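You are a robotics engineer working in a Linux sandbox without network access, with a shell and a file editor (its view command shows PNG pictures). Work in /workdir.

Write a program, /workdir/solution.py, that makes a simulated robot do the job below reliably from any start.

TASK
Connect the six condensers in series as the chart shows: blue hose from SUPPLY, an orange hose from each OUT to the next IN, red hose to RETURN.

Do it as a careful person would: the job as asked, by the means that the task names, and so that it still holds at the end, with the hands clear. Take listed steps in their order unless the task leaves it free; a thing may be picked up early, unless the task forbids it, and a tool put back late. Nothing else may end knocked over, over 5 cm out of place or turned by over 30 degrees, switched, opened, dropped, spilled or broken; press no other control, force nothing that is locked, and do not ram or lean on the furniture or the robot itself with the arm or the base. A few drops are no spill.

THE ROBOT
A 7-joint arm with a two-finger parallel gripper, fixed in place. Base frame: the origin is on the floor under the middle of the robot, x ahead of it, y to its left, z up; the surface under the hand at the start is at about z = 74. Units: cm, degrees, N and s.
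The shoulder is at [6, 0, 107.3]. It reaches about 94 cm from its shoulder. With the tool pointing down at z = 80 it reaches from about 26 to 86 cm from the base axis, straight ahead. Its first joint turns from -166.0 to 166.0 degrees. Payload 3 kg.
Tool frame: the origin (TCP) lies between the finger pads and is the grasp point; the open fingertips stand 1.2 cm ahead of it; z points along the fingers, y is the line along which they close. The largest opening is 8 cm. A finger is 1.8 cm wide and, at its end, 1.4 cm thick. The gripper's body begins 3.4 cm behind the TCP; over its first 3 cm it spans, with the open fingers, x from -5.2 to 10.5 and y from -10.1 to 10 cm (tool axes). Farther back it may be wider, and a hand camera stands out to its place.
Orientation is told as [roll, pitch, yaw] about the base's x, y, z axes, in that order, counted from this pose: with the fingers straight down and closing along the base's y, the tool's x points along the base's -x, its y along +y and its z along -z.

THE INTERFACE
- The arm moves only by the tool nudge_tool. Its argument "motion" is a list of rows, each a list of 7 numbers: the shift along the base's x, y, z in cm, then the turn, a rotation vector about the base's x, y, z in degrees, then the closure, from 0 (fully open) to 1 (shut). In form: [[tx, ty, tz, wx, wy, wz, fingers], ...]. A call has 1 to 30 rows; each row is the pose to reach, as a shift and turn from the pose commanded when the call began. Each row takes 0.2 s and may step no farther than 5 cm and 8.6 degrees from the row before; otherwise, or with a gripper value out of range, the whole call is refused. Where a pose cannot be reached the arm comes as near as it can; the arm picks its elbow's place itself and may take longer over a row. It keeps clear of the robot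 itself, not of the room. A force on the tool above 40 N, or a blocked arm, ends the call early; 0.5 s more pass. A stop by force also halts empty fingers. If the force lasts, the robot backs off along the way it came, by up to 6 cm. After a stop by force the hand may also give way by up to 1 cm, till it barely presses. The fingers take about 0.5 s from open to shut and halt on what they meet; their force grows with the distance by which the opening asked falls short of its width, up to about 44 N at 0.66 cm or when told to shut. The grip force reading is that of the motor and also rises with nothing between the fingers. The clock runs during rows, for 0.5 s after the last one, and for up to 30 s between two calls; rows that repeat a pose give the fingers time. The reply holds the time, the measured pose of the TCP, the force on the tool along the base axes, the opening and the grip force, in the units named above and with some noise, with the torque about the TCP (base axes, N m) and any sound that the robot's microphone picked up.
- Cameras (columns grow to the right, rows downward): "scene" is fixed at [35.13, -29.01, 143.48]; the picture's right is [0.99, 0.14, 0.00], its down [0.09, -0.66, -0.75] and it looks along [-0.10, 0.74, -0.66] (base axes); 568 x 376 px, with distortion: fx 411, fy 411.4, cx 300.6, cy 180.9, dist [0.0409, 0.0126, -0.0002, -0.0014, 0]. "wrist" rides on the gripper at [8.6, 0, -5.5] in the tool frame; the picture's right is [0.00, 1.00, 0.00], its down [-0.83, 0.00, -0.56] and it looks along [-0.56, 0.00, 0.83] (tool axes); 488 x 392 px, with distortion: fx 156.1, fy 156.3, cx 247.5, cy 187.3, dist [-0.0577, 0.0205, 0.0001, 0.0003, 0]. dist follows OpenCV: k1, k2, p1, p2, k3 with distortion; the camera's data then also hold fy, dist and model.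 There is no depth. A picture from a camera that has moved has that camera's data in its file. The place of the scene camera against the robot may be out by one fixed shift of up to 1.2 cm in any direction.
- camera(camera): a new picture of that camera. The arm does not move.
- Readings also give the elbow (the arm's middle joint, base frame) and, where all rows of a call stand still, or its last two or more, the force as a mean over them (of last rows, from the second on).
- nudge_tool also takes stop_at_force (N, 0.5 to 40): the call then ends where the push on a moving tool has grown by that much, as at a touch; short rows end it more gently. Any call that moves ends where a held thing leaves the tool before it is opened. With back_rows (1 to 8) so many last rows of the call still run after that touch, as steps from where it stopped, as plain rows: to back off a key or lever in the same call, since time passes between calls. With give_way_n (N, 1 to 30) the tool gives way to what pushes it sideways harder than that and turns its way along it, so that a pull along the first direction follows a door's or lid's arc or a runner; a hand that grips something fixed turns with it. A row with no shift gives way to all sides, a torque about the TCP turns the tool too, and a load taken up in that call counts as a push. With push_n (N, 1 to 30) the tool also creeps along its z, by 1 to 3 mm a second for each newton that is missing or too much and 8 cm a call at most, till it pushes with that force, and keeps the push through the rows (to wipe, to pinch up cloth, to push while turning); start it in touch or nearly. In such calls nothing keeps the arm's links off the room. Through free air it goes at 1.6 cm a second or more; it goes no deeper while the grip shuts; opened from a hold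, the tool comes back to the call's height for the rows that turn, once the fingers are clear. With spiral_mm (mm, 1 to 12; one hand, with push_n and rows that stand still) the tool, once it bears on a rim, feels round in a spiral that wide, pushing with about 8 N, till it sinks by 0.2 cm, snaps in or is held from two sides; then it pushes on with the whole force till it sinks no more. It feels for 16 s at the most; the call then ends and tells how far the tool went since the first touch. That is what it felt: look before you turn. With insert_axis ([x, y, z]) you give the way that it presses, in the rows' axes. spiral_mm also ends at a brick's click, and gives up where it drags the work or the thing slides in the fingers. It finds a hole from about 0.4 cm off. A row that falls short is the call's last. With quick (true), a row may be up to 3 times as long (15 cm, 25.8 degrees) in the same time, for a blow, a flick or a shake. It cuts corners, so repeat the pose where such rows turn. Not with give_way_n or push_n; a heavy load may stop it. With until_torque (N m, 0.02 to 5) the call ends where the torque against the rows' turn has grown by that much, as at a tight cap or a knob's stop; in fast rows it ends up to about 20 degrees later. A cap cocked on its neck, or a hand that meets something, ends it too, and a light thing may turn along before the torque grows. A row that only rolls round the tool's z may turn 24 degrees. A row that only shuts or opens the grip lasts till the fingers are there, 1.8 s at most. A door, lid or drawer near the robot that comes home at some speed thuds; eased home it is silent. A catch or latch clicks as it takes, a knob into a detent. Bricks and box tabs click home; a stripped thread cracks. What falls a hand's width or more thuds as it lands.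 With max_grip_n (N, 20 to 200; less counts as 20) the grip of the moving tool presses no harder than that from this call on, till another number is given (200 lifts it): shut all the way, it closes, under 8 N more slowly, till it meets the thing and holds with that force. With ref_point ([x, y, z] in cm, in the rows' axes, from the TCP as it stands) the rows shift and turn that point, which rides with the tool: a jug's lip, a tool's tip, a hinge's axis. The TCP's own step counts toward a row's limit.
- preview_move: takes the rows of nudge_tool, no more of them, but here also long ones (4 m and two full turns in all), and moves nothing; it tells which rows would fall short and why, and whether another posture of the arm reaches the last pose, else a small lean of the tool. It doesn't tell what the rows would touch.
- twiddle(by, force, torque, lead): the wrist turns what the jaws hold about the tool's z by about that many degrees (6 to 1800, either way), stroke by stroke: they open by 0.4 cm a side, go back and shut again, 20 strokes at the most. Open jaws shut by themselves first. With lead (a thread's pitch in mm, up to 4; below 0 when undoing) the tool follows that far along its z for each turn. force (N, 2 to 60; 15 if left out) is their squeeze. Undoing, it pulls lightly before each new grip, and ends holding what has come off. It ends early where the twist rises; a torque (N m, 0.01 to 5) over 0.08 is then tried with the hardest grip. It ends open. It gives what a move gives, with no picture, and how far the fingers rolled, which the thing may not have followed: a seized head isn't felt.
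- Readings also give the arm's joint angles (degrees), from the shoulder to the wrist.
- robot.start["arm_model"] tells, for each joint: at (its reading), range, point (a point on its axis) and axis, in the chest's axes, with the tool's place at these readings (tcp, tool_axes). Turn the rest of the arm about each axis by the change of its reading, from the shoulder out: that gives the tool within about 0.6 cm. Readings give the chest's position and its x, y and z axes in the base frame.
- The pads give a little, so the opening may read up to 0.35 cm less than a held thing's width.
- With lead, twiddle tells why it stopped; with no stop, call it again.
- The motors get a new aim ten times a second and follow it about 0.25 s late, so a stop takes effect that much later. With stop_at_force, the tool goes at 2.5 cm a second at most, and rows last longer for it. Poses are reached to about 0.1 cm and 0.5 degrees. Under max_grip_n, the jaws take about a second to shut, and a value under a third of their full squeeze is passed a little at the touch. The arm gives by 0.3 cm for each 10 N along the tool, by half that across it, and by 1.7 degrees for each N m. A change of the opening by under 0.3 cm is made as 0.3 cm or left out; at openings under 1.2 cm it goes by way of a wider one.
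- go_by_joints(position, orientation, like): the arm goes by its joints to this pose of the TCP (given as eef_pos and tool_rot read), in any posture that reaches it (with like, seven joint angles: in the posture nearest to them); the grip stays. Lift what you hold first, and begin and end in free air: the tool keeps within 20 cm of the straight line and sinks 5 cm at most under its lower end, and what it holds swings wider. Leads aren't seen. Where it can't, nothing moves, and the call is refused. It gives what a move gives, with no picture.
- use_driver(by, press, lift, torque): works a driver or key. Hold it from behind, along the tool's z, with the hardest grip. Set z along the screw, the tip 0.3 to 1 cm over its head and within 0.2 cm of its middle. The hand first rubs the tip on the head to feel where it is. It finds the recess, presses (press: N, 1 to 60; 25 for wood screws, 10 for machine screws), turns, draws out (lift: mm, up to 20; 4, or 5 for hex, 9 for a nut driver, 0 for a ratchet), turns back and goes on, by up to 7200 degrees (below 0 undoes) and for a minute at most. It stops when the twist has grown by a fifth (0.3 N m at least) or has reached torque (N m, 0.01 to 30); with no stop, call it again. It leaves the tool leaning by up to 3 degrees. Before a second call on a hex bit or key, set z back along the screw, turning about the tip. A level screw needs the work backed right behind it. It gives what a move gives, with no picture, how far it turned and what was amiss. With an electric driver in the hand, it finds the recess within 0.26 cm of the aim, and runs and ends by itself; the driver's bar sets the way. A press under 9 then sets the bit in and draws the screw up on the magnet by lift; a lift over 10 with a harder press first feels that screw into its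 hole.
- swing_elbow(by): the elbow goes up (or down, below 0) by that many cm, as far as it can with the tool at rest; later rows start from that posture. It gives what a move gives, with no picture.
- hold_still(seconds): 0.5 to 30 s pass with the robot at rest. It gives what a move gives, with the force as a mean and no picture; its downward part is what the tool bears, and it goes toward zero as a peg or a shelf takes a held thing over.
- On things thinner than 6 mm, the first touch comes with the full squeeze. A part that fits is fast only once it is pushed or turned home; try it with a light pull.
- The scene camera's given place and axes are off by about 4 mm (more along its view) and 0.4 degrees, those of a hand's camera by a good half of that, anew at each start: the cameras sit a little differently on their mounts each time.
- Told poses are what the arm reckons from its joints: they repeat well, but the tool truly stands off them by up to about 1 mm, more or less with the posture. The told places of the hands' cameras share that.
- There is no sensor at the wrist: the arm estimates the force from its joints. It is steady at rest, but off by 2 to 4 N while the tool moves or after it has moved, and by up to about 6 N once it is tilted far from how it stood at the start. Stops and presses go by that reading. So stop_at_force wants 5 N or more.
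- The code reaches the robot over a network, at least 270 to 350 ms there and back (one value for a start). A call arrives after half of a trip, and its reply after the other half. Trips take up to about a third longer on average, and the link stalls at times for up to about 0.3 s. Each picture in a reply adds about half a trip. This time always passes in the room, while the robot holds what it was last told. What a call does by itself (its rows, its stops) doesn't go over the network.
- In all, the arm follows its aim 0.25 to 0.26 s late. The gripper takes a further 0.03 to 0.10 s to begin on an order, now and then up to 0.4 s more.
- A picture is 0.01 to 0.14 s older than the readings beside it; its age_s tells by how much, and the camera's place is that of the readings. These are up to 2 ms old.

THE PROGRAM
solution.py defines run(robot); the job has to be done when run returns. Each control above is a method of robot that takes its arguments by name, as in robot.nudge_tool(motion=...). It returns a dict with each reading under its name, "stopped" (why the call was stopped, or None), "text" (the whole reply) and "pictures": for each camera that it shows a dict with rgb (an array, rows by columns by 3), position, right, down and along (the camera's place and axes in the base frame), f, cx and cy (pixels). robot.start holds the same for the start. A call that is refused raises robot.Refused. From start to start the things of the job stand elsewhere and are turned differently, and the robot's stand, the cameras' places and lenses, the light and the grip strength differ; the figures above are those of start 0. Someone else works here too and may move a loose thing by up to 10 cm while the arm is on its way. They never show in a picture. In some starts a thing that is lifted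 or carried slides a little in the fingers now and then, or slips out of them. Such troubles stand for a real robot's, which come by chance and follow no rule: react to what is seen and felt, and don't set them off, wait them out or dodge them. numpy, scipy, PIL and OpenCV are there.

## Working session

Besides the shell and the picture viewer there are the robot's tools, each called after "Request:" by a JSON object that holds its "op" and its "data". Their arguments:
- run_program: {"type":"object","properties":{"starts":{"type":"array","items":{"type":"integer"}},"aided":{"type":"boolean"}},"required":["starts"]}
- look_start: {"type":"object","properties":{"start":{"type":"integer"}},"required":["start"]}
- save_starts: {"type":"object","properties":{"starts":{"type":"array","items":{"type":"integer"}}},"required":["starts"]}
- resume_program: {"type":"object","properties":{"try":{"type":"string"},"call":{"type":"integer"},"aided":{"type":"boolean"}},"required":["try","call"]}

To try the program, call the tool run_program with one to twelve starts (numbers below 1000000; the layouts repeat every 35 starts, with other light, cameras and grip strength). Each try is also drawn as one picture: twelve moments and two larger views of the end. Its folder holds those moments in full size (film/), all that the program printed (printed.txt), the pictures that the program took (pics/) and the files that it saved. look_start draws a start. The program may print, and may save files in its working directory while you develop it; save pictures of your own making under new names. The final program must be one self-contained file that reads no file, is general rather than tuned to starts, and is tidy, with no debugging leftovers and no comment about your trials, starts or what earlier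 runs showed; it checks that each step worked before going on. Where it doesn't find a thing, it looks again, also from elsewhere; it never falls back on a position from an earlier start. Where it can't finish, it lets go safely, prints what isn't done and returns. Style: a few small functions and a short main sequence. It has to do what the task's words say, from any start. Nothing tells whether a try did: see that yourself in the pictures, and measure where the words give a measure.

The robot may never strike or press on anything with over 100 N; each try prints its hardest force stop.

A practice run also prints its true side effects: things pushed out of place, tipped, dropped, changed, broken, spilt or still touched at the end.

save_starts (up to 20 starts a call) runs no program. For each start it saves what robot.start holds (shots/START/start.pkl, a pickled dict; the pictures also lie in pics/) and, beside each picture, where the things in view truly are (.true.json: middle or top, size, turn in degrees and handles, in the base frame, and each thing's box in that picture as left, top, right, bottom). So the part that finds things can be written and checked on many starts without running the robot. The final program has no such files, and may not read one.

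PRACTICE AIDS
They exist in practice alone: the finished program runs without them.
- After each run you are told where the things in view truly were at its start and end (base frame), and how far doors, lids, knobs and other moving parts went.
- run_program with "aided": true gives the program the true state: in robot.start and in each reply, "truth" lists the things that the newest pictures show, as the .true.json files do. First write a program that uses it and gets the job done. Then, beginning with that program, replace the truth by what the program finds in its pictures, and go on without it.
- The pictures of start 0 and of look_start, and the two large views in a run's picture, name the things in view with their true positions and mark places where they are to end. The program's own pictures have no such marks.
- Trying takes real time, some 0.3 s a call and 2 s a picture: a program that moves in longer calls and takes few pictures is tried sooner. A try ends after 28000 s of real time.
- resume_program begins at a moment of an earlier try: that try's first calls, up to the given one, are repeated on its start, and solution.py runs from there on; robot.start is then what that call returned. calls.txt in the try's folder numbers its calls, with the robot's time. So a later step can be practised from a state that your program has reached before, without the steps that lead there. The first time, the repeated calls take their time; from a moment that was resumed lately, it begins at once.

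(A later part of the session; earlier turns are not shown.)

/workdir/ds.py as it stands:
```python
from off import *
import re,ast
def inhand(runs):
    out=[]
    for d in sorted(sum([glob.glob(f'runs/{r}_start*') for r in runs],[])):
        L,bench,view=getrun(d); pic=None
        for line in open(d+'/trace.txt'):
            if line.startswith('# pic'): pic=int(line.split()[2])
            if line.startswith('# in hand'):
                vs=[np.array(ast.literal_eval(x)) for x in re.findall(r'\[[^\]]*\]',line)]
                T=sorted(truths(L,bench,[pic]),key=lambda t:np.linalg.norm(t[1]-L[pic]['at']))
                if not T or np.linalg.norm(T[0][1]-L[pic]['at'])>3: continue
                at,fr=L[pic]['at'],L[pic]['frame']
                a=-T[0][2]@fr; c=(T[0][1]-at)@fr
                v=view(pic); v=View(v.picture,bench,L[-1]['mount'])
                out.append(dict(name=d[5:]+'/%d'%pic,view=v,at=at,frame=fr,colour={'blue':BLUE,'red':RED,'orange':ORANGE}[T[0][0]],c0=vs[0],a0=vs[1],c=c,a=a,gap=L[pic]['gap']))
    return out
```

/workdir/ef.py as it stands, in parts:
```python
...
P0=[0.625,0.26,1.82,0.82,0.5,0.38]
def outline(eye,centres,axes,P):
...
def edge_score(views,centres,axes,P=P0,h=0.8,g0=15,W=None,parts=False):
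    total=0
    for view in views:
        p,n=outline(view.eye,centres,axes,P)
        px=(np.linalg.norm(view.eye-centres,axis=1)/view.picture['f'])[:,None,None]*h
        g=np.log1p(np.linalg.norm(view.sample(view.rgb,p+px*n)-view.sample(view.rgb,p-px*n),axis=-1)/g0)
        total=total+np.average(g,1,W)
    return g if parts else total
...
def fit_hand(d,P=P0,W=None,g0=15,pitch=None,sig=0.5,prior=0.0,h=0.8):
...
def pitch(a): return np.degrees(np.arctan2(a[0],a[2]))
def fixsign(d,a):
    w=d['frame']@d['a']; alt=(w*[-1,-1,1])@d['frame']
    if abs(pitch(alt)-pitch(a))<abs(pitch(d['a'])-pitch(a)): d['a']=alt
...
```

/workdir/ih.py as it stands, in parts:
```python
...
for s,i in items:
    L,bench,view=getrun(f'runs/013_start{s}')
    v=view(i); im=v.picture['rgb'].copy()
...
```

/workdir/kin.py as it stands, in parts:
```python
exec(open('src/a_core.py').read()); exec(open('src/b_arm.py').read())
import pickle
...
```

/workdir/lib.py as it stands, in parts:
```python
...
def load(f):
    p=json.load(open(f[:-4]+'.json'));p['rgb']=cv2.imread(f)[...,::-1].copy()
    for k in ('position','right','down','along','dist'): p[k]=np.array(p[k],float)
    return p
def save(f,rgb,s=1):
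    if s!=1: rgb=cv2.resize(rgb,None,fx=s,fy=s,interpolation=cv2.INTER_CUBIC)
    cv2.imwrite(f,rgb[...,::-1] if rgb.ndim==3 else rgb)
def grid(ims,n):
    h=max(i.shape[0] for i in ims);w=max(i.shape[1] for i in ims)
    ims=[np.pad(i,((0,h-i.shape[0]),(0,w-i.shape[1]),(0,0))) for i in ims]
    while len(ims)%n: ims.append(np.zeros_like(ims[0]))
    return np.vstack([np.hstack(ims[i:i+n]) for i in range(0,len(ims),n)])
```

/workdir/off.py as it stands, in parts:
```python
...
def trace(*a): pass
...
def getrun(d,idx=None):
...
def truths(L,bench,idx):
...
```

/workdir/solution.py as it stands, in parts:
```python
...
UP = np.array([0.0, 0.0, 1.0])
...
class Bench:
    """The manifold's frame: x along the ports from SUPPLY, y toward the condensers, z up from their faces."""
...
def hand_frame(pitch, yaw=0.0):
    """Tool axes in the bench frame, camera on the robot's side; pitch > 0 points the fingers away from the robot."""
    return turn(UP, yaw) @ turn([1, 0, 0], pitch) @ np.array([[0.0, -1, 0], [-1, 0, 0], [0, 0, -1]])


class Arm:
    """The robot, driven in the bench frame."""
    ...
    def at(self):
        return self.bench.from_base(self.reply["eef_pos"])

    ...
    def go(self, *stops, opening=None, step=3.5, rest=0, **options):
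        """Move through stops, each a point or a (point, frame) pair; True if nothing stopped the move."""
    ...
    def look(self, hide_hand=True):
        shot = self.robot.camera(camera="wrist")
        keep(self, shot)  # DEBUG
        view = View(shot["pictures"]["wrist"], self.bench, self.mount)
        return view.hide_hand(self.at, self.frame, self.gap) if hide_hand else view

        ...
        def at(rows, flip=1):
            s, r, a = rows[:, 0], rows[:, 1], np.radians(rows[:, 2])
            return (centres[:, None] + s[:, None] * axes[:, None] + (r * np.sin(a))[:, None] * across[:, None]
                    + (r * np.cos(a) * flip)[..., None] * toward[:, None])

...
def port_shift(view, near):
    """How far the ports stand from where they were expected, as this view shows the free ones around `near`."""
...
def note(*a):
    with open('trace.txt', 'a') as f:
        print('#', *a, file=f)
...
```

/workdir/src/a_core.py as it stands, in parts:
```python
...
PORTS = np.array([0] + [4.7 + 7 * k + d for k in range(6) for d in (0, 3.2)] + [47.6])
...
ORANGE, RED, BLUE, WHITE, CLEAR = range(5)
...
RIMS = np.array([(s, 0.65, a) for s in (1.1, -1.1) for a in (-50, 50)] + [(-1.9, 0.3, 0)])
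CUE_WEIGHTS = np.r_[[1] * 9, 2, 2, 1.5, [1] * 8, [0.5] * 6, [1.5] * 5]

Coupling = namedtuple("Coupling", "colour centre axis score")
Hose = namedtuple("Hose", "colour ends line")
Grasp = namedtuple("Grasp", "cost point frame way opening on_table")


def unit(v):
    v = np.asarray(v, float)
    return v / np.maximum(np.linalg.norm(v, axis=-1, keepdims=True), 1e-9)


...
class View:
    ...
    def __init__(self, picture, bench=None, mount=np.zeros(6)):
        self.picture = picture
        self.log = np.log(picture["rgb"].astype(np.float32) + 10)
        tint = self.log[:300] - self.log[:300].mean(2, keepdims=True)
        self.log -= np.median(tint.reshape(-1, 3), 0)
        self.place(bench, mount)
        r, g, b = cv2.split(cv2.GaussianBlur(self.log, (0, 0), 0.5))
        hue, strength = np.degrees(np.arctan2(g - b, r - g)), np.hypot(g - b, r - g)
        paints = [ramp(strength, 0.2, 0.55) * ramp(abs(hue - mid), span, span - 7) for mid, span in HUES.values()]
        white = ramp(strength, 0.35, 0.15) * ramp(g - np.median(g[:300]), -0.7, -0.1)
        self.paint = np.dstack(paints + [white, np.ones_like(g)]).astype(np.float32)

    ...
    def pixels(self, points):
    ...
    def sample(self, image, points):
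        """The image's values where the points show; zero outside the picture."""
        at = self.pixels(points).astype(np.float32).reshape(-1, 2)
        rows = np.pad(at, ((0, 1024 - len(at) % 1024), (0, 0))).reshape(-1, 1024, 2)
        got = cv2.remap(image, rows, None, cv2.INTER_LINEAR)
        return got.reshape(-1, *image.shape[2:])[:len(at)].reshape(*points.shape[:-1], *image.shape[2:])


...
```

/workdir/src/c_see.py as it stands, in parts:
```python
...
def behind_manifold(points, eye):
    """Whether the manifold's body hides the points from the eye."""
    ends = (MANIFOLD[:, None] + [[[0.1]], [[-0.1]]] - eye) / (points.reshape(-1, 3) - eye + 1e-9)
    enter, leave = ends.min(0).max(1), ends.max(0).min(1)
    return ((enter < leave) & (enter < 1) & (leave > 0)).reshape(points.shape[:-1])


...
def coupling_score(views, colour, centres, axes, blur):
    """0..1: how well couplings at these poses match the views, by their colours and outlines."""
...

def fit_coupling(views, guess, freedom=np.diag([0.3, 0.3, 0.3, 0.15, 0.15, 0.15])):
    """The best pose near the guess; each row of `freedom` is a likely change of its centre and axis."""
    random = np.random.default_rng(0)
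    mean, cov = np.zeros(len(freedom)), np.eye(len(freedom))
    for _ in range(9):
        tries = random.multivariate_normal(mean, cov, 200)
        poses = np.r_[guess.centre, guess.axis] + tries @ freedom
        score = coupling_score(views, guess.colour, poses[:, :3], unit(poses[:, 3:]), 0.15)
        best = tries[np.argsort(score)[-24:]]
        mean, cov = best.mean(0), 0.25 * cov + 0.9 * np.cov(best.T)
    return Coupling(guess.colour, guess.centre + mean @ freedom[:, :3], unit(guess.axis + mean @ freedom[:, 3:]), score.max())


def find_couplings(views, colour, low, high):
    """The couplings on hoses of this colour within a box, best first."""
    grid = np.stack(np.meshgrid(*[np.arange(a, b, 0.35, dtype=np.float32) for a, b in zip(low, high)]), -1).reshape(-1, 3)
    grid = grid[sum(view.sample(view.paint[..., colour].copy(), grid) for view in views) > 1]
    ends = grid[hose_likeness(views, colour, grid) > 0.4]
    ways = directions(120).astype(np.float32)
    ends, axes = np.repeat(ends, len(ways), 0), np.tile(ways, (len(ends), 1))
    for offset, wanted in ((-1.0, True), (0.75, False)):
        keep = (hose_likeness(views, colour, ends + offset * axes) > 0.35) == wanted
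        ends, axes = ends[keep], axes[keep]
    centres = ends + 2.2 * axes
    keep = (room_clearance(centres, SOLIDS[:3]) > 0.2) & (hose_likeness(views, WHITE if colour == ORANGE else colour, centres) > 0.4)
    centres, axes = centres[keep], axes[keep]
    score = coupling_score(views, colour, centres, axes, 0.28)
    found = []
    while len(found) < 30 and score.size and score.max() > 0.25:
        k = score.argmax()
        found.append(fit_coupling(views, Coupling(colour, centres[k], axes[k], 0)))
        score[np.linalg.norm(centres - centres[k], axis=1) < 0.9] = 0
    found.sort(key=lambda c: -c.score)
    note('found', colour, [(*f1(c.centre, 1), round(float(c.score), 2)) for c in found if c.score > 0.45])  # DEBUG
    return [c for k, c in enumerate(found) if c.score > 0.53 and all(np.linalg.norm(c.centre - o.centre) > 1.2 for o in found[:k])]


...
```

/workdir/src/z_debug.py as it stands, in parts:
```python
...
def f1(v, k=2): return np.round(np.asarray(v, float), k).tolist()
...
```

```bash
cd /workdir && cat > ef3.py <<'E'
from ef import *
D=inhand(['013'])
ims=[]
for k,p in ((1,37),(1,47),(16,39),(16,45),(7,45),(7,53)):
    d=D[k]; v=d['view']; im=v.picture['rgb']; c,a,s=fit_hand(d,pitch=p)
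    q=v.pixels(d['at'][None].astype(float))[0]; x0,y0=int(q[0])-14,int(q[1])-46
    im=cv2.resize(im[y0:y0+84,x0:x0+28],None,fx=9,fy=9,interpolation=cv2.INTER_CUBIC)
    for p_ in v.pixels(outline(v.eye,(d['at']+d['frame']@c)[None],(d['frame']@a)[None],P0)[0])[0]:
        p_=(p_-[x0,y0]+.5)*9; cv2.circle(im,(int(p_[0]),int(p_[1])),2,(0,255,0),-1)
    cv2.putText(im,'%d %.2f'%(p,s),(3,14),0,.5,(255,255,0),1)
    ims.append(im)
save('v/a.png',grid(ims,6))
for k in (0,1,2,3,4,7,11,16): print(D[k]['name'],[(p,round(fit_hand(D[k],pitch=p)[2],2)) for p in range(33,66,4)])
E
python3 ef3.py | sed 's/np.float64//g'
```

```text
013_start0/20 [(33, (1.52)), (37, (1.56)), (41, (1.63)), (45, (1.64)), (49, (1.62)), (53, (1.58)), (57, (1.5)), (61, (1.41)), (65, (1.33))]
013_start0/25 [(33, (1.38)), (37, (1.44)), (41, (1.47)), (45, (1.46)), (49, (1.41)), (53, (1.33)), (57, (1.23)), (61, (1.17)), (65, (1.09))]
013_start0/39 [(33, (1.18)), (37, (1.2)), (41, (1.23)), (45, (1.27)), (49, (1.36)), (53, (1.41)), (57, (1.43)), (61, (1.39)), (65, (1.31))]
013_start0/47 [(33, (1.15)), (37, (1.21)), (41, (1.25)), (45, (1.28)), (49, (1.33)), (53, (1.34)), (57, (1.32)), (61, (1.28)), (65, (1.22))]
013_start0/61 [(33, (1.2)), (37, (1.24)), (41, (1.25)), (45, (1.26)), (49, (1.26)), (53, (1.24)), (57, (1.18)), (61, (1.13)), (65, (1.09))]
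013_start19/40 [(33, (1.46)), (37, (1.53)), (41, (1.56)), (45, (1.53)), (49, (1.46)), (53, (1.37)), (57, (1.28)), (61, (1.21)), (65, (1.14))]
013_start8/19 [(33, (1.01)), (37, (1.07)), (41, (1.09)), (45, (1.09)), (49, (1.07)), (53, (1.04)), (57, (0.99)), (61, (0.92)), (65, (0.86))]
013_start9/27 [(33, (1.25)), (37, (1.28)), (41, (1.3)), (45, (1.28)), (49, (1.24)), (53, (1.18)), (57, (1.1)), (61, (1.04)), (65, (1.02))]
```

View /workdir/v/a.png

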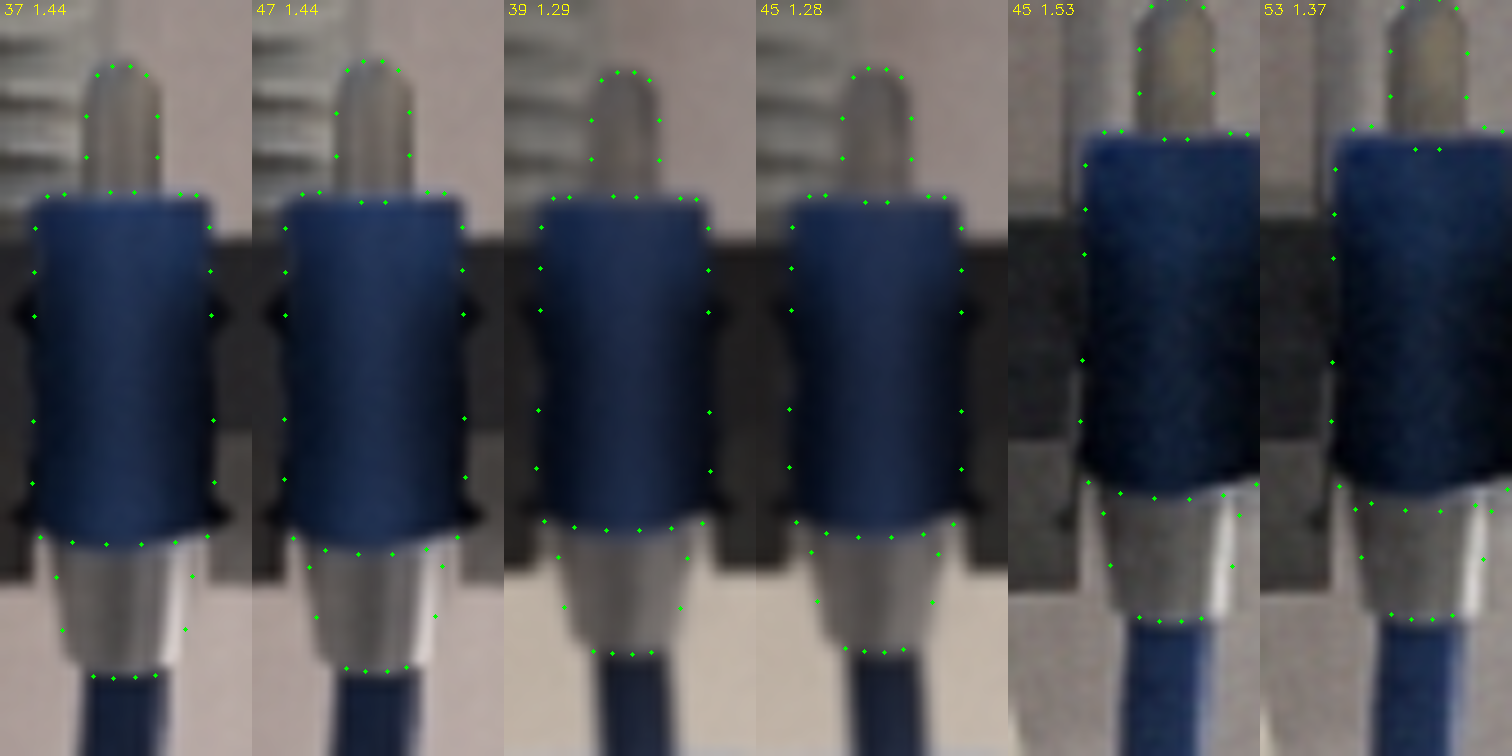

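```bash
cd /workdir && cat > ef2.py <<'E'
from ef import *
D=inhand(sys.argv[1:])
for d in D:
    c,a,s=fit_hand(d); p=np.radians(pitch(a)+4.5); fixsign(d,np.array([np.sin(p),0,np.cos(p)]))
P=np.array(P0)
def report(**k):
    R=[]
    for d in D:
        c,a,s=fit_hand(d,**k); nrm=np.array([-d['a'][2],0,d['a'][0]])
        R.append((pitch(a)-pitch(d['a']),(c-d['c'])@unit(d['c']-[8.6,0,-5.5]),((c+2.1*a)-(d['c']+2.1*d['a']))@nrm))
    R=np.array(R); print({a:(f1(b) if a!='W' else 'W') for a,b in k.items()},'mean',f1(R.mean(0)),'sd',f1(R.std(0)),f1(R[:,0],0))
for it in range(5):
    fits=[fit_hand(d,P,pitch=pitch(d['a'])) for d in D]
    def cost(P): return -np.mean([edge_score([d['view']],(d['at']+d['frame']@c)[None],(d['frame']@a)[None],P)[0] for d,(c,a,s) in zip(D,fits)])
    for k in range(6):
        ds=np.arange(-.06,.061,.01); cs=[cost(P+np.eye(6)[k]*x) for x in ds]
        P[k]+=ds[np.argmin(cs)]
report(P=P)
report(P=P,h=0.5); report(P=P,g0=5); report(P=P,g0=50)
W=np.ones(38); W[18:24]=0.3; report(P=P,W=W)
W=np.ones(38); W[34:]=2;W[30:34]=2; report(P=P,W=W)
W=np.ones(38); W[:18]=.3; report(P=P,W=W)
E
python3 ef2.py 013
```

```text
{'P': [0.62, 0.28, 1.8, 0.87, 0.52, 0.38]} mean [-2.31, 0.29, 0.33] sd [1.61, 0.12, 0.12] [-2.0, -3.0, -3.0, -2.0, -1.0, -2.0, -1.0, -1.0, -3.0, -2.0, -1.0, -3.0, -2.0, 2.0, -3.0, -5.0, -4.0, -5.0, -2.0]
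{'P': [0.62, 0.28, 1.8, 0.87, 0.52, 0.38], 'h': 0.5} mean [-2.29, 0.28, 0.32] sd [1.62, 0.11, 0.13] [-2.0, -5.0, -0.0, -0.0, -2.0, -2.0, -2.0, -2.0, -3.0, -1.0, -2.0, -4.0, -2.0, 2.0, -4.0, -1.0, -4.0, -5.0, -2.0]
{'P': [0.62, 0.28, 1.8, 0.87, 0.52, 0.38], 'g0': 5.0} mean [-2.19, 0.28, 0.32] sd [1.62, 0.12, 0.12] [-2.0, -3.0, -3.0, -2.0, -1.0, -3.0, -1.0, -1.0, -3.0, -2.0, -0.0, -3.0, -2.0, 2.0, -3.0, -5.0, -4.0, -5.0, -2.0]
{'P': [0.62, 0.28, 1.8, 0.87, 0.52, 0.38], 'g0': 50.0} mean [-2.5, 0.3, 0.34] sd [1.58, 0.12, 0.12] [-2.0, -4.0, -3.0, -3.0, -2.0, -3.0, -1.0, -2.0, -4.0, -2.0, -1.0, -3.0, -3.0, 2.0, -3.0, -5.0, -4.0, -5.0, -2.0]
{'P': [0.62, 0.28, 1.8, 0.87, 0.52, 0.38], 'W': 'W'} mean [-2.24, 0.26, 0.3] sd [1.44, 0.12, 0.12] [-3.0, -4.0, -2.0, -3.0, -3.0, -2.0, -1.0, -1.0, -4.0, -2.0, -1.0, -3.0, -1.0, 2.0, -3.0, -4.0, -4.0, -3.0, -1.0]
{'P': [0.62, 0.28, 1.8, 0.87, 0.52, 0.38], 'W': 'W'} mean [-2.15, 0.29, 0.32] sd [1.33, 0.11, 0.12] [-2.0, -3.0, -3.0, -2.0, -1.0, -2.0, -1.0, -1.0, -3.0, -2.0, -2.0, -2.0, -2.0, 2.0, -3.0, -5.0, -4.0, -2.0, -2.0]
{'P': [0.62, 0.28, 1.8, 0.87, 0.52, 0.38], 'W': 'W'} mean [-2.23, 0.31, 0.35] sd [1.66, 0.12, 0.12] [-1.0, -2.0, -3.0, -2.0, -1.0, -2.0, -1.0, -1.0, -3.0, -1.0, -2.0, -3.0, -3.0, 3.0, -3.0, -5.0, -4.0, -4.0, -2.0]
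```

```bash
cd /workdir && cat > pb.py <<'E'
from off import *
for d in sorted(glob.glob(f'runs/{sys.argv[1]}_start*')):
    L,bench,view=getrun(d); seen={}
    for i in range(len(L)):
        for col,c,a in truths(L,bench,[i]):
            k=np.argmin(abs(PORTS-c[0]))
            if np.hypot(c[0]-PORTS[k],c[1])<0.5 and c[2]<1.3 and abs(a[2])>.99: seen.setdefault(int(k),[]).append(c-[PORTS[k],0,1.1])
    print(d[-7:],{k:f1(np.mean(v,0)) for k,v in seen.items()},'mount',f1(L[-1]['mount']))
E
python3 pb.py 013
```

```text
_start0 {0: [-0.19, 0.02, -0.17], 1: [-0.24, 0.1, -0.07]} mount [0.07, 0.16, 0.12, 0.01, -0.05, 0.05]
start12 {0: [0.15, 0.16, -0.06]} mount [-0.07, 0.25, 0.34, 0.23, 0.17, -0.14]
start19 {} mount [-0.01, -0.05, 0.67, 0.09, -0.38, 0.07]
_start2 {} mount [-0.06, -0.0, -0.21, 0.09, -0.16, -0.14]
_start4 {} mount [0.06, 0.27, 0.13, 0.06, -0.1, -0.03]
_start5 {} mount [0.07, 0.15, 0.58, 0.14, 0.01, 0.17]
_start8 {0: [0.13, -0.09, -0.21]} mount [0.25, -0.03, -0.18, 0.19, 0.12, -0.25]
_start9 {0: [-0.12, -0.01, -0.29]} mount [-0.1, 0.02, -0.17, 0.16, -0.06, -0.25]
```

```bash
cd /workdir && grep -E '^# (pic|found|pair|drag|free)' runs/013_start2/trace.txt | grep -v 'found [01]' | tail -22 | cut -c1-200; cat > sv.py <<'E'
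from off import *
ims=[]
for a in sys.argv[2:]:
    s,i=a.split('/')
    L,bench,view=getrun(f'runs/{sys.argv[1]}_start{s}')
    im=view(int(i)).picture['rgb'][:330].copy(); cv2.putText(im,a,(3,14),0,.5,(255,255,0),1); ims.append(im[::-1,::-1] if 0 else im)
save('v/a.png',grid(ims,3))
E
python3 sv.py 013 2/8 2/14 2/20 2/32 19/14 19/26
```

```text
# pair [23.6, -23.9, -4.2] [27.9, -24.6, -4.2] -0.14
# found 2 [(11.1, -17.7, -3.7, 0.76), (11.1, -17.7, -3.7, 0.76), (11.1, -17.8, -3.7, 0.76), (11.1, -17.7, -3.7, 0.76), (3.2, -19.7, -3.8, 0.71), (3.2, -19.7, -3.8, 0.71), (3.2, -19.7, -3.8, 0.71), (3.
# pair [11.1, -17.7, -3.7] [3.2, -19.7, -3.8] -0.09
# free place [1.45, -3.82, -0.18, -0.3, 0.0]
# drag 0.12 [3.18, -19.7, -3.78] 0.71 [2.99, -20.19, -3.21]
# pic 31 wall 535
# pic 32 wall 538
# pic 33 wall 542
# pic 34 wall 545
# pic 35 wall 548
# pic 36 wall 551
# pair [50.2, -22.7, -4.1] [45.9, -23.6, -4.1] -0.2
# pair [37.1, -18.5, -4.1] [41.2, -17.2, -4.1] -0.26
# pair [24.0, -11.0, -4.0] [19.9, -13.7, -4.0] -0.37
# pair [-2.0, -22.8, -4.1] [-6.3, -22.4, -4.0] -0.38
# pair [17.0, -24.5, -4.1] [12.7, -25.2, -4.1] -0.39
# pair [23.6, -23.9, -4.2] [27.9, -24.6, -4.2] -0.14
# found 2 [(11.1, -17.9, -3.6, 0.76), (11.1, -17.9, -3.7, 0.76), (11.1, -17.9, -3.6, 0.76), (11.1, -17.9, -3.7, 0.76), (2.9, -20.1, -3.7, 0.7), (2.9, -20.1, -3.8, 0.7), (2.9, -20.1, -3.8, 0.7), (2.9, 
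# pair [11.1, -17.9, -3.6] [2.9, -20.1, -3.7] -0.09
# free place [1.45, -6.23, 0.07, 0.12, 0.0]
# drag 0.12 [2.93, -20.12, -3.75] 0.7 [2.99, -20.23, -3.19]
# pic 37 wall 618
```

View /workdir/v/a.png

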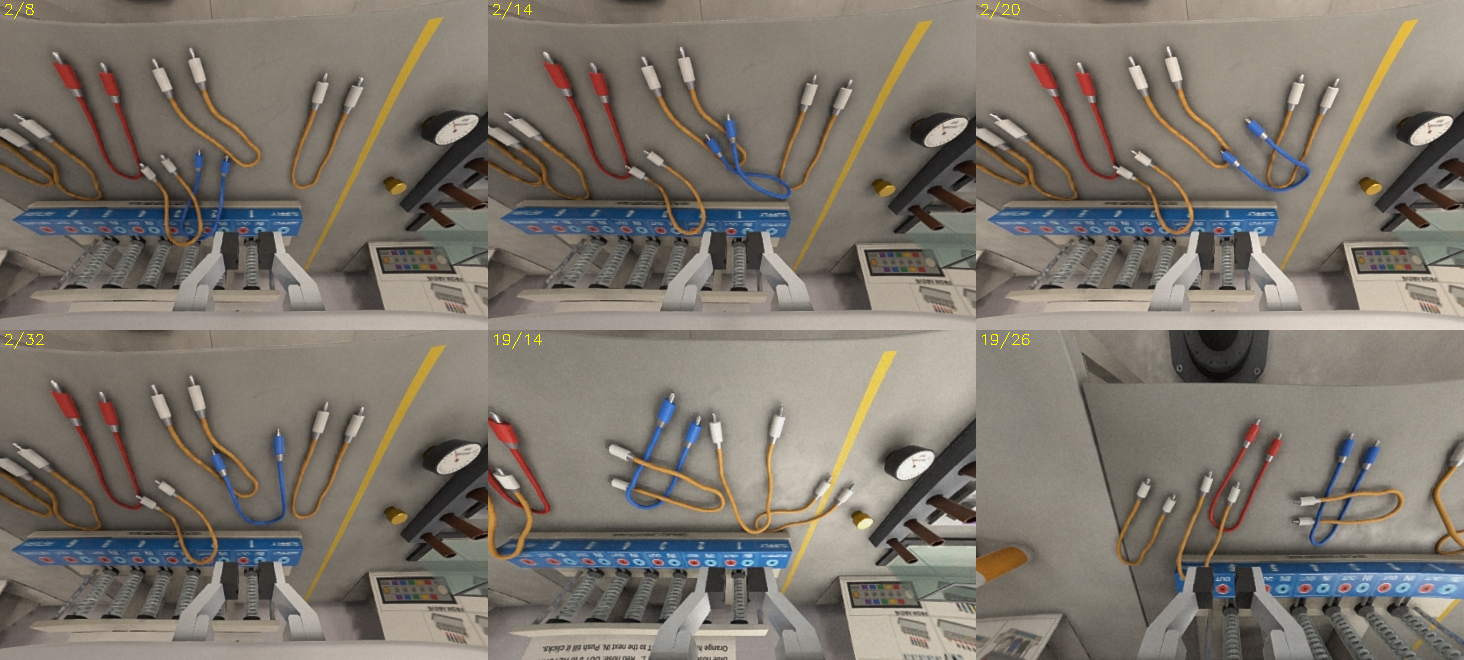

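```bash
cd /workdir && cat t2.py | head -50; ls runs | tr '\n' ' ' | cut -c1-900
```

```text
exec(open('off.py').read())
def draw(v,cs,s=2):
    a=cv2.resize(v.picture['rgb'][:320],None,fx=s,fy=s,interpolation=cv2.INTER_CUBIC)
    for c in cs:
        p=((v.pixels(np.array([c.centre+c.axis*k for k in (2.1,1.1,-1.1,-1.9)]))+.5)*s).astype(int)
        cv2.line(a,tuple(p[0]),tuple(p[3]),(0,255,0),1); cv2.circle(a,tuple(p[0]),3,(255,0,255),-1)
        cv2.putText(a,'%d'%(c.score*100),tuple(p[0]+[2,-4]),0,.45,(0,0,0),1)
    return a
if __name__=='__main__':
  for s in map(int,sys.argv[1:]):
    L,bench,view=getrun('runs/011_start%d'%s)
    T=truths(L,bench,range(9)); vs=[view(i) for i in range(4)]
    t=time.time(); cs=[c for col in range(3) for c in find_couplings(vs,col,[-18,-32,-4.7],[68,-3,-1.5])]
    print('start',s,'t %.1f'%(time.time()-t),[[int(c.score*100) for c in cs if c.colour==k] for k in range(3)])
    E=[]
    for k,c,d in T:
        m=min(cs,key=lambda o:np.linalg.norm(o.centre-c)); e=m.centre+m.axis*.1-c
        if np.linalg.norm(e)<1: E.append(np.r_[e,angle(m.axis,d),m.score])
        else: print('  missed',k,c.round(1))
    E=np.array(E); print('   mean',E.mean(0).round(2),'sd',E.std(0).round(2),'minscore %.2f'%E[:,4].min())
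    save('v/a.png',grid([draw(v,cs) for v in vs],2))
002_start1 004_start0 005_start0 006_start0 007_start0 008_start0 009_start0 010_start0 011_start0 011_start12 011_start13 011_start19 011_start2 011_start21 011_start23 011_start4 011_start5 011_start6 011_start8 011_start9 012_start0 012_start2 013_start0 013_start12 013_start19 013_start2 013_start4 013_start5 013_start8 013_start9 
```

```bash
cd /workdir && python3 - <<'E'
import re
a=open('src/a_core.py').read()
a=a.replace('''CUE_WEIGHTS = np.r_[[1] * 9, 2, 2, 1.5, [1] * 8, [0.5] * 6, [1.5] * 5]
''','''CUE_WEIGHTS = np.r_[[1] * 9, 2, 2, 1.5, [1] * 8, [0.5] * 6, [1.5] * 5]
# Its exact outline: flanks (distance, offset across), steps (the same, outer and inner radius), the round tip.
FLANKS = np.array([(s, side * r) for side in (-1, 1) for s, r in (
    (-1.7, 0.41), (-1.37, 0.46), (-0.8, 0.605), (-0.4, 0.605), (0.3, 0.605), (0.6, 0.605), (0.9, 0.605), (1.35, 0.27), (1.65, 0.27))])
STEPS = np.array([(s, side * x, outer, inner) for side in (-1, 1) for s, outer, inner, offsets in (
    (1.07, 0.605, 0.27, (0.08, 0.4, 0.5)), (-1.07, 0.605, 0.5, (0.11, 0.33, 0.54)), (-1.93, 0.37, 0.3, (0.07, 0.2))) for x in offsets])
TIP = np.array([(np.sin(a), np.cos(a)) for a in np.radians([-45, -15, 15, 45])])
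''')
a=a.replace('''        self.log = np.log(picture["rgb"].astype(np.float32) + 10)
''','''        self.rgb = cv2.GaussianBlur(picture["rgb"].astype(np.float32), (0, 0), 0.5)
        self.log = np.log(picture["rgb"].astype(np.float32) + 10)
''')
open('src/a_core.py','w').write(a)
c=open('src/c_see.py').read()
i=c.index('def fit_coupling'); j=c.index('def find_couplings')
c=c[:i]+'''def outline_score(views, centres, axes, blur):
    """How sharp the views' edges are along the outlines of couplings at these poses; `blur` is in pixels."""
    total = seen = 0
    for view in views:
        sight = view.eye - centres
        distance = np.linalg.norm(sight, axis=1)
        across = unit(np.cross(axes, sight))
        toward, upward = np.cross(across, axes), unit(np.cross(sight, across))
        s, x, outer, inner = STEPS.T
        shown = (np.sum(sight * axes, 1, keepdims=True) - s) * s > 0
        front = np.sqrt(outer ** 2 - x ** 2)
        depth = np.where(shown, np.where(abs(x) < inner, np.sqrt(abs(inner ** 2 - x ** 2)), -front), front)
        tip = TIP[:, :1] * across[:, None] + TIP[:, 1:] * upward[:, None]
        plane_axes = np.stack([axes, across], 1)
        points = centres[:, None] + np.concatenate([FLANKS @ plane_axes, STEPS[:, :2] @ plane_axes + depth[..., None] * toward[:, None],
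                                                    1.75 * axes[:, None] + 0.27 * tip], 1)
        normals = np.concatenate([across[:, None].repeat(len(FLANKS), 1), upward[:, None].repeat(len(STEPS), 1), tip], 1)
        normals *= (blur * distance / view.picture["f"])[:, None, None]
        edges = np.linalg.norm(view.sample(view.rgb, points + normals) - view.sample(view.rgb, points - normals), axis=-1)
        middle = centres.mean(0, keepdims=True)
        weight = view.sample(view.paint, middle + [[-1.5], [0], [1.5]] * axes.mean(0))[:, CLEAR].min() * ~behind_manifold(middle, view.eye)[0]
        weight /= distance.mean() ** 2
        total, seen = total + weight * np.log1p(edges / 15).mean(1), seen + weight
    return total / (seen + 1e-9)


def climb(score, guess, freedom, rounds):
    """The best-scoring pose near the guess; each row of `freedom` is a likely change of its centre and axis."""
    random = np.random.default_rng(0)
    mean, cov = np.zeros(len(freedom)), np.eye(len(freedom))
    for k in range(rounds):
        tries = random.multivariate_normal(mean, cov, 200)
        poses = np.r_[guess.centre, guess.axis] + tries @ freedom
        scores = score(poses[:, :3], unit(poses[:, 3:]), k)
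        best = tries[np.argsort(scores)[-24:]]
        mean, cov = best.mean(0), 0.25 * cov + 0.9 * np.cov(best.T)
    return Coupling(guess.colour, guess.centre + mean @ freedom[:, :3], unit(guess.axis + mean @ freedom[:, 3:]), scores.max())


def fit_coupling(views, guess, freedom=np.diag([0.3, 0.3, 0.3, 0.15, 0.15, 0.15])):
    """The pose near the guess that matches a coupling's colours best."""
    return climb(lambda centres, axes, _: coupling_score(views, guess.colour, centres, axes, 0.15), guess, freedom, 9)


def refine(views, guess, freedom=np.diag([0.15, 0.15, 0.15, 0.1, 0.1, 0.1])):
    """The pose near the guess at which the outline fits best."""
    best = climb(lambda centres, axes, k: outline_score(views, centres, axes, max(0.8, 2 - 0.4 * k)), guess, freedom, 14)
    return best._replace(score=guess.score)


'''+c[j:]
open('src/c_see.py','w').write(c)
E
cat > t6.py <<'E'
from off import *
def tr(L,bench,idx):
    return truths(L,bench,idx)
A=[]
for s in map(int,sys.argv[1:]):
    L,bench,view=getrun('runs/013_start%d'%s)
    T=truths(L,bench,range(7,13)); vs=[view(i) for i in range(7,13)]
    t=time.time(); cs=[c for col in range(3) for c in find_couplings(vs,col,[-18,-32,-4.7],[68,-3,-1.5])]; t1=time.time()
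    rs=[refine(vs,c) for c in cs]
    print('start',s,'t %.1f %.1f'%(t1-t,time.time()-t1),len(cs))
    for name,cc in (('colour',cs),('edge',rs)):
        E=[]
        for k,c,d in T:
            m=min(cc,key=lambda o:np.linalg.norm(o.centre-c)); e=m.centre+m.axis*.1-c
            if np.linalg.norm(e)<1.2: E.append(np.r_[e,e@m.axis,abs(np.degrees(np.arcsin(m.axis[2])))-abs(np.degrees(np.arcsin(d[2]))),(np.degrees(np.arctan2(m.axis[0],m.axis[1])-np.arctan2(d[0],d[1]))+90)%180-90])
        E=np.array(E); print('  ',name,len(E),len(T),'mean',E.mean(0).round(2),'sd',E.std(0).round(2))
E
python3 t6.py 0 2 4 8 19
```

```text
start 0 t 14.6 3.0 14
   colour 10 10 mean [ 0.18  0.09  0.14 -0.06  1.71  1.57] sd [0.03 0.07 0.05 0.09 1.33 1.29]
   edge 10 10 mean [ 0.17  0.08  0.16 -0.05  3.04 -0.06] sd [0.04 0.07 0.05 0.09 3.02 0.86]
start 2 t 9.6 2.3 14
   colour 10 10 mean [-0.05  0.12  0.14 -0.12  1.12  1.08] sd [0.04 0.02 0.05 0.02 0.85 0.63]
   edge 10 10 mean [-0.04  0.09  0.16 -0.09  1.26  1.09] sd [0.04 0.03 0.03 0.03 0.5  0.59]
start 4 t 9.1 1.9 13
   colour 9 10 mean [ 0.01 -0.03  0.16  0.02  1.9   0.47] sd [0.05 0.04 0.03 0.04 0.72 0.54]
   edge 9 10 mean [-0.01 -0.06  0.18  0.05  1.13 -0.21] sd [0.04 0.04 0.03 0.05 0.67 0.53]
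start 8 t 9.2 2.2 14
   colour 10 10 mean [-0.08  0.17  0.18 -0.15  1.41 -0.12] sd [0.03 0.05 0.05 0.07 1.39 1.13]
   edge 10 10 mean [-0.09  0.12  0.22 -0.1   0.48 -0.42] sd [0.03 0.04 0.02 0.05 0.29 0.69]
start 19 t 10.7 3.2 14
   colour 10 10 mean [-0.18  0.01  0.2  -0.03  1.25  2.25] sd [0.08 0.04 0.08 0.15 1.23 2.16]
   edge 10 10 mean [-0.15  0.01  0.2  -0.01  2.51  0.95] sd [0.05 0.03 0.07 0.1  3.66 2.  ]
```

```bash
cd /workdir && cat > t7.py <<'E'
from off import *
run,s,lo,hi=sys.argv[1],*map(int,sys.argv[2:5])
L,bench,view=getrun(f'runs/{run}_start{s}')
T=truths(L,bench,range(lo,hi)); vs=[view(i) for i in range(lo,hi)]
for col in map(int,sys.argv[5:]):
    for c in find_couplings(vs,col,[-18,-32,-4.7],[68,-3,-1.5]):
        r=refine(vs,c); t=min(T,key=lambda t:np.linalg.norm(t[1]-c.centre))
        print(f1(c.centre),f1(c.axis),f1(c.score),'|',f1(r.centre),f1(r.axis),'| true',f1(t[1]),f1(t[2]))
E
python3 t7.py 013 2 31 37 2; python3 t7.py 013 0 33 38 0
```

```text
[11.05, -17.89, -3.64] [0.39, -0.79, -0.47] 0.76 | [11.03, -17.85, -3.63] [0.4, -0.79, -0.46] | true [11.09, -17.96, -3.86] [-0.34, 0.82, 0.45]
[2.93, -20.12, -3.75] [0.1, -0.92, -0.39] 0.7 | [2.9, -20.09, -3.67] [0.11, -0.91, -0.39] | true [2.95, -20.29, -3.86] [-0.03, 0.91, 0.42]
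[44.07, -22.54, -4.17] [0.24, -0.97, 0.03] 0.83 | [44.07, -22.55, -4.15] [0.25, -0.97, 0.03] | true [43.94, -22.66, -4.33] [0.26, -0.97, 0.0]
[42.0, -23.04, -4.14] [0.43, -0.9, 0.02] 0.83 | [42.0, -23.03, -4.14] [0.44, -0.9, 0.01] | true [41.81, -23.19, -4.33] [0.44, -0.9, 0.0]
[55.71, -21.35, -4.23] [-0.4, -0.92, -0.03] 0.8 | [55.71, -21.39, -4.22] [-0.4, -0.92, 0.03] | true [43.94, -22.66, -4.33] [0.26, -0.97, 0.0]
[51.66, -19.65, -4.21] [-0.42, -0.91, 0.01] 0.8 | [51.66, -19.65, -4.21] [-0.41, -0.91, 0.04] | true [43.94, -22.66, -4.33] [0.26, -0.97, 0.0]
[18.89, -17.68, -4.04] [0.46, -0.87, 0.19] 0.69 | [18.87, -17.69, -4.03] [0.47, -0.84, 0.26] | true [18.78, -17.9, -4.13] [0.46, -0.87, -0.17]
[25.49, -11.92, -4.05] [0.66, -0.74, 0.13] 0.66 | [25.48, -11.98, -3.93] [0.62, -0.75, 0.23] | true [25.39, -12.08, -4.13] [0.68, -0.72, -0.14]
[7.46, -12.88, -4.13] [-0.01, -1.0, 0.08] 0.57 | [7.39, -12.86, -4.13] [0.05, -0.99, 0.14] | true [7.27, -13.17, -4.23] [0.03, -1.0, -0.02]
[3.19, -13.23, -4.19] [0.08, -0.99, 0.06] 0.54 | [3.16, -13.21, -4.2] [0.13, -0.98, 0.18] | true [3.02, -13.52, -4.23] [0.1, -0.99, 0.0]
```

```bash
cd /workdir && cat > t8.py <<'E'
from off import *
import re,ast
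for s,pic in ((0,24),(8,18),(8,23),(8,28),(9,26),(9,31),(9,36),(12,36),(12,40),(12,44)):
    L,bench,view=getrun(f'runs/013_start{s}')
    lines=open(f'runs/013_start{s}/trace.txt').read().split('\n'); k=lines.index([l for l in lines if l.startswith(f'# pic {pic} ')][0])
    vs=[np.array(ast.literal_eval(x)) for x in re.findall(r'\[[^\]]*\]',lines[k+1])]
    g=Coupling(BLUE,vs[0],unit(vs[1]),0); V=[view(i) for i in range(pic-3,pic+1)]
    t=min(truths(L,bench,[pic]),key=lambda t:np.linalg.norm(t[1]-g.centre))
    r3=refine(V[:3],g); r4=refine(V,r3)
    print(s,pic,'col',f1(g.centre),f1(g.axis),'| e3',f1(r3.centre),f1(r3.axis),'| e4',f1(r4.centre),f1(r4.axis),'| true',f1(t[1]),f1(t[2]))
E
python3 t8.py | sed 's/, /,/g'; python3 sv.py 013 12/33 12/34 12/35 8/25 8/26 9/24
```

```text
0 24 col [4.42,-0.66,1.87] [0.05,-0.13,-0.99] | e3 [4.41,-0.82,2.0] [0.07,0.05,-1.0] | e4 [4.4,-0.85,2.02] [0.06,0.05,-1.0] | true [4.23,-0.81,1.87] [-0.01,-0.05,1.0]
8 18 col [3.81,0.53,1.82] [-0.03,-0.02,-1.0] | e3 [3.81,0.6,2.0] [-0.04,0.06,-1.0] | e4 [3.8,0.52,2.04] [-0.03,0.06,-1.0] | true [3.93,0.35,1.89] [-0.0,-0.05,1.0]
8 23 col [5.26,-2.01,1.93] [0.07,-0.36,-0.93] | e3 [5.24,-1.96,1.95] [0.06,-0.28,-0.96] | e4 [5.23,-1.98,2.0] [0.05,-0.24,-0.97] | true [5.36,-2.13,1.79] [-0.02,-0.31,0.95]
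8 28 col [0.05,-1.06,1.33] [0.03,-0.59,-0.81] | e3 [0.11,-0.63,1.12] [0.06,-0.61,-0.79] | e4 [-0.17,-0.5,1.05] [-0.15,-0.64,-0.75] | true [0.13,-0.09,0.89] [-0.0,-0.03,1.0]
9 26 col [3.81,-0.43,1.92] [-0.06,-0.09,-0.99] | e3 [3.81,-0.44,1.98] [-0.07,-0.04,-1.0] | e4 [3.8,-0.51,2.02] [-0.07,-0.01,-1.0] | true [3.68,-0.46,1.81] [-0.01,-0.05,1.0]
9 31 col [5.17,-1.85,1.96] [0.09,-0.22,-0.97] | e3 [5.16,-1.84,2.0] [0.08,-0.2,-0.98] | e4 [5.16,-1.79,1.97] [0.09,-0.2,-0.98] | true [5.04,-1.79,1.71] [-0.05,-0.22,0.97]
9 36 col [5.15,-1.8,1.93] [0.1,-0.31,-0.95] | e3 [5.14,-1.83,1.98] [0.09,-0.2,-0.98] | e4 [5.11,-1.86,2.0] [0.1,-0.2,-0.97] | true [4.97,-1.86,1.71] [-0.05,-0.22,0.97]
12 36 col [2.16,0.96,1.82] [-0.36,0.15,-0.92] | e3 [2.17,0.73,1.9] [-0.36,0.18,-0.92] | e4 [2.17,0.65,1.89] [-0.36,0.12,-0.93] | true [2.21,0.77,1.67] [-0.01,-0.39,0.92]
12 40 col [1.93,0.05,1.94] [-0.47,-0.55,-0.69] | e3 [1.94,0.64,1.72] [-0.4,-0.18,-0.9] | e4 [2.02,0.68,1.79] [-0.39,-0.05,-0.92] | true [0.71,1.38,1.47] [-0.04,-0.6,0.8]
12 44 col [-0.12,0.23,1.63] [0.06,0.24,-0.97] | e3 [-0.04,-0.14,1.22] [0.06,-0.11,-0.99] | e4 [-0.02,-0.07,1.17] [0.08,-0.07,-0.99] | true [0.11,0.16,1.07] [0.0,-0.07,1.0]
```

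View /workdir/v/a.png

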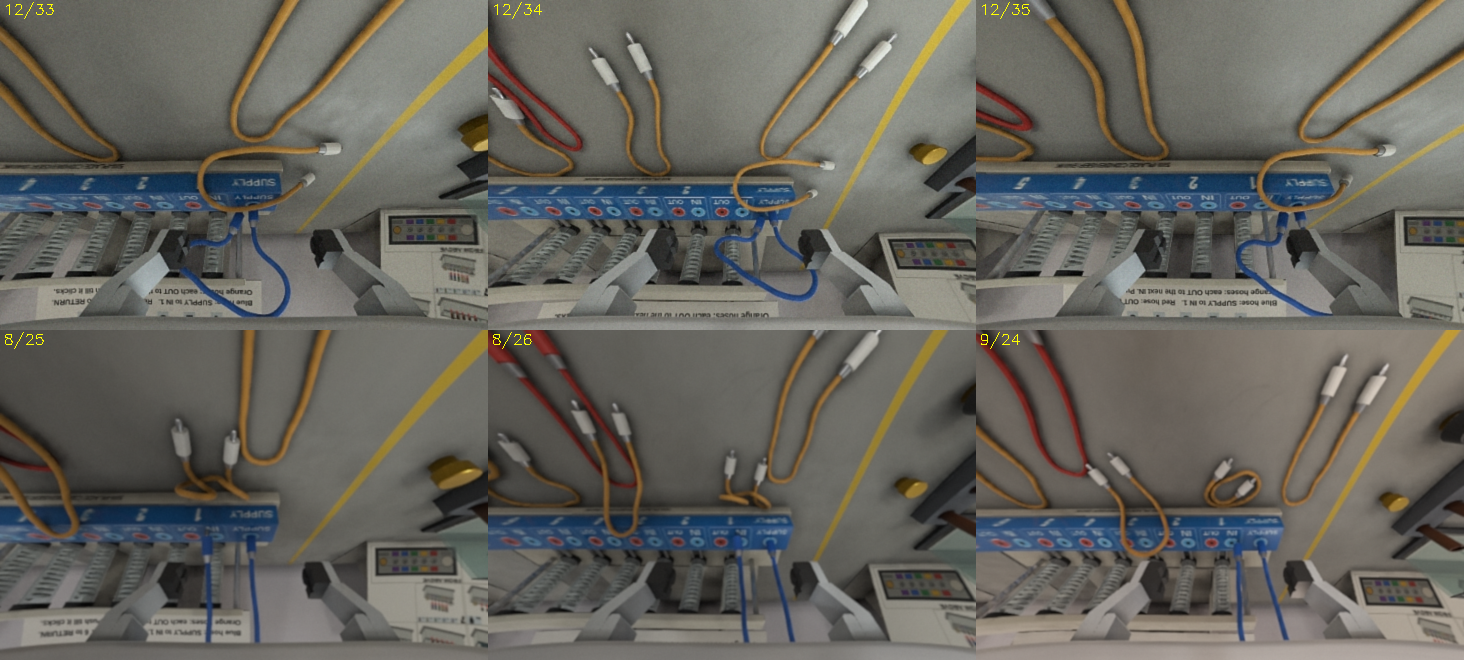

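```bash
cd /workdir && grep camera runs/013_start9/calls.txt | sed -n 15p; cat > exp1.py <<'E'


def run(robot):
    import pickle
    bench = Bench(ORIGIN, YAW)
    arm = Arm(robot, bench); arm.mount = np.array(MOUNT); arm.opening = 0
    held = Coupling(BLUE, np.array([-0.25, 0, 0.87]), unit([0.77, 0, 0.64]), 1)
    port = 0
    trials = [(0, 0, 0), (0, 0.15, 0), (0, -0.15, 0), (0, 0.3, 0), (0, -0.3, 0), (0.15, 0, 0), (-0.15, 0, 0), (0.3, 0, 0), (-0.3, 0, 0), (0, 0, -5), (0, 0, -10), (0, 0, -15), (0, 0, 4), (0, 0, 0)]
    for du, dn, tilt in trials:
        mouth = np.array([PORTS[port], 0, 0])
        frame = hand_frame(np.degrees(np.arctan2(held.axis[0], held.axis[2])), -10)
        arm.go((mouth + 5 * UP - frame @ (held.centre + 2.1 * held.axis), frame), rest=2)
        view = arm.look(hide_hand=False)
        guess = held._replace(centre=arm.at + arm.frame @ held.centre, axis=arm.frame @ held.axis)
        X, Y, Z = arm.frame.T
        fr = np.array([[*X * .25, 0, 0, 0], [*Y * .12, 0, 0, 0], [*Z * .25, 0, 0, 0], [0, 0, 0, *np.cross(Y, guess.axis) * .14], [0, 0, 0, *Y * .02]])
        seen = refine([view], guess, fr)
        held = seen._replace(centre=(seen.centre - arm.at) @ arm.frame, axis=seen.axis @ arm.frame)
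        pitch = np.degrees(np.arctan2(held.axis[0], held.axis[2]))
        note('in hand', f1(held.centre), f1(held.axis), 'pitch', f1(pitch), 'trial', du, dn, tilt)
        mouth = mouth + port_shift(view, port)
        frame = hand_frame(min(pitch + tilt, 55), -10)
        touch = mouth - frame @ (held.centre + 2.02 * held.axis)
        arm.go((touch + [du, dn, 1.3], frame), step=1.0)
        arm.go((touch + [du, dn, 0.5], frame), step=0.3, rest=2)
        base = arm.reply.get('mean force')
        out = []
        for k in range(7):
            arm.go(arm.at - (0.5 if k == 0 else 0.3) * UP, step=0.1, rest=3)
            f = (np.array(arm.reply['mean force']) - base) @ bench.axes
            out.append((*f1(arm.at - touch), f1(f[2], 0), arm.reply.get('heard') or ''))
            if arm.reply.get('heard') or (f[2] > 9 and arm.at[2] - touch[2] > -0.25) or f[2] > 30:
                break
        note('RES', du, dn, tilt, out)
        arm.go(arm.at + 2.5 * UP, step=0.3)
        if arm.gap < 0.9:
            break
E
python3 - <<'E'
import pickle,subprocess,glob
L=pickle.load(open('/workdir/runs/013_start9/log.pkl','rb'))[-1]
s=''.join(open(f).read() for f in sorted(glob.glob('/workdir/src/[a-z]_*.py')))+open('/workdir/exp1.py').read()+f"\nORIGIN,YAW,MOUNT={L['origin'].tolist()},{float(L['yaw'])},{L['mount'].tolist()}\n"
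open('/workdir/solution.py','w').write(s)
E
python3 -c "import solution"
```

```text
48 118.6 s camera
```

Request:
{"op": "resume_program", "data": {"try": "013_start9", "call": 47, "aided": true}}

```text
start 9: the program ran to its end; ended at 415 s after 146 calls; force stops 2, the hardest at 40 N; side effects: bank hose blue0 a is still touched; picture: runs/014_start9/film.png
truly, at the start (base frame, cm): blue hose middle [32.1, 56.4, 74.4]; hose coupling middle [23.8, 52.4, 74.6], turned -50.0 degrees; hose coupling middle [26.6, 49.0, 74.6], turned -50.0 degrees; orange hose middle [18.6, 69.0, 74.4]; hose coupling middle [10.2, 65.2, 74.6], turned -52.0 degrees; hose coupling middle [12.9, 61.7, 74.6], turned -52.0 degrees; orange hose middle [29.9, 64.5, 74.4]; hose coupling middle [27.3, 65.4, 74.7], turned -82.0 degrees; hose coupling middle [27.9, 61.0, 74.6], turned -81.0 degrees; orange hose middle [52.0, 39.4, 74.4]; hose coupling middle [43.9, 35.6, 74.6], turned -53.0 degrees; hose coupling middle [46.5, 32.1, 74.6], turned -53.0 degrees; orange hose middle [41.2, 56.8, 78.0]; hose coupling middle [38.0, 50.6, 74.7], turned -19.0 degrees; hose coupling middle [42.0, 49.1, 74.6], turned -21.0 degrees; orange hose middle [62.2, 32.1, 74.4]
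truly, at the end (base frame, cm): blue hose middle [32.0, 70.2, 90.4]; hose coupling middle [29.9, 72.8, 82.3], turned -62.0 degrees; hose coupling middle [32.5, 69.4, 80.8], turned -62.0 degrees; orange hose middle [18.6, 69.0, 74.4]; hose coupling middle [10.2, 65.2, 74.6], turned -52.0 degrees; hose coupling middle [12.9, 61.7, 74.6], turned -52.0 degrees; orange hose middle [29.9, 64.5, 74.4]; hose coupling middle [27.3, 65.4, 74.7], turned -82.0 degrees; hose coupling middle [27.9, 61.0, 74.6], turned -81.0 degrees; orange hose middle [52.0, 39.4, 74.4]; hose coupling middle [43.9, 35.6, 74.6], turned -53.0 degrees; hose coupling middle [46.5, 32.1, 74.6], turned -53.0 degrees; orange hose middle [41.2, 56.8, 78.0]; hose coupling middle [38.0, 50.6, 74.7], turned -19.0 degrees; orange hose middle [62.2, 32.1, 74.4]; hose coupling middle [52.8, 31.6, 74.6], turned -65.0 degrees
```

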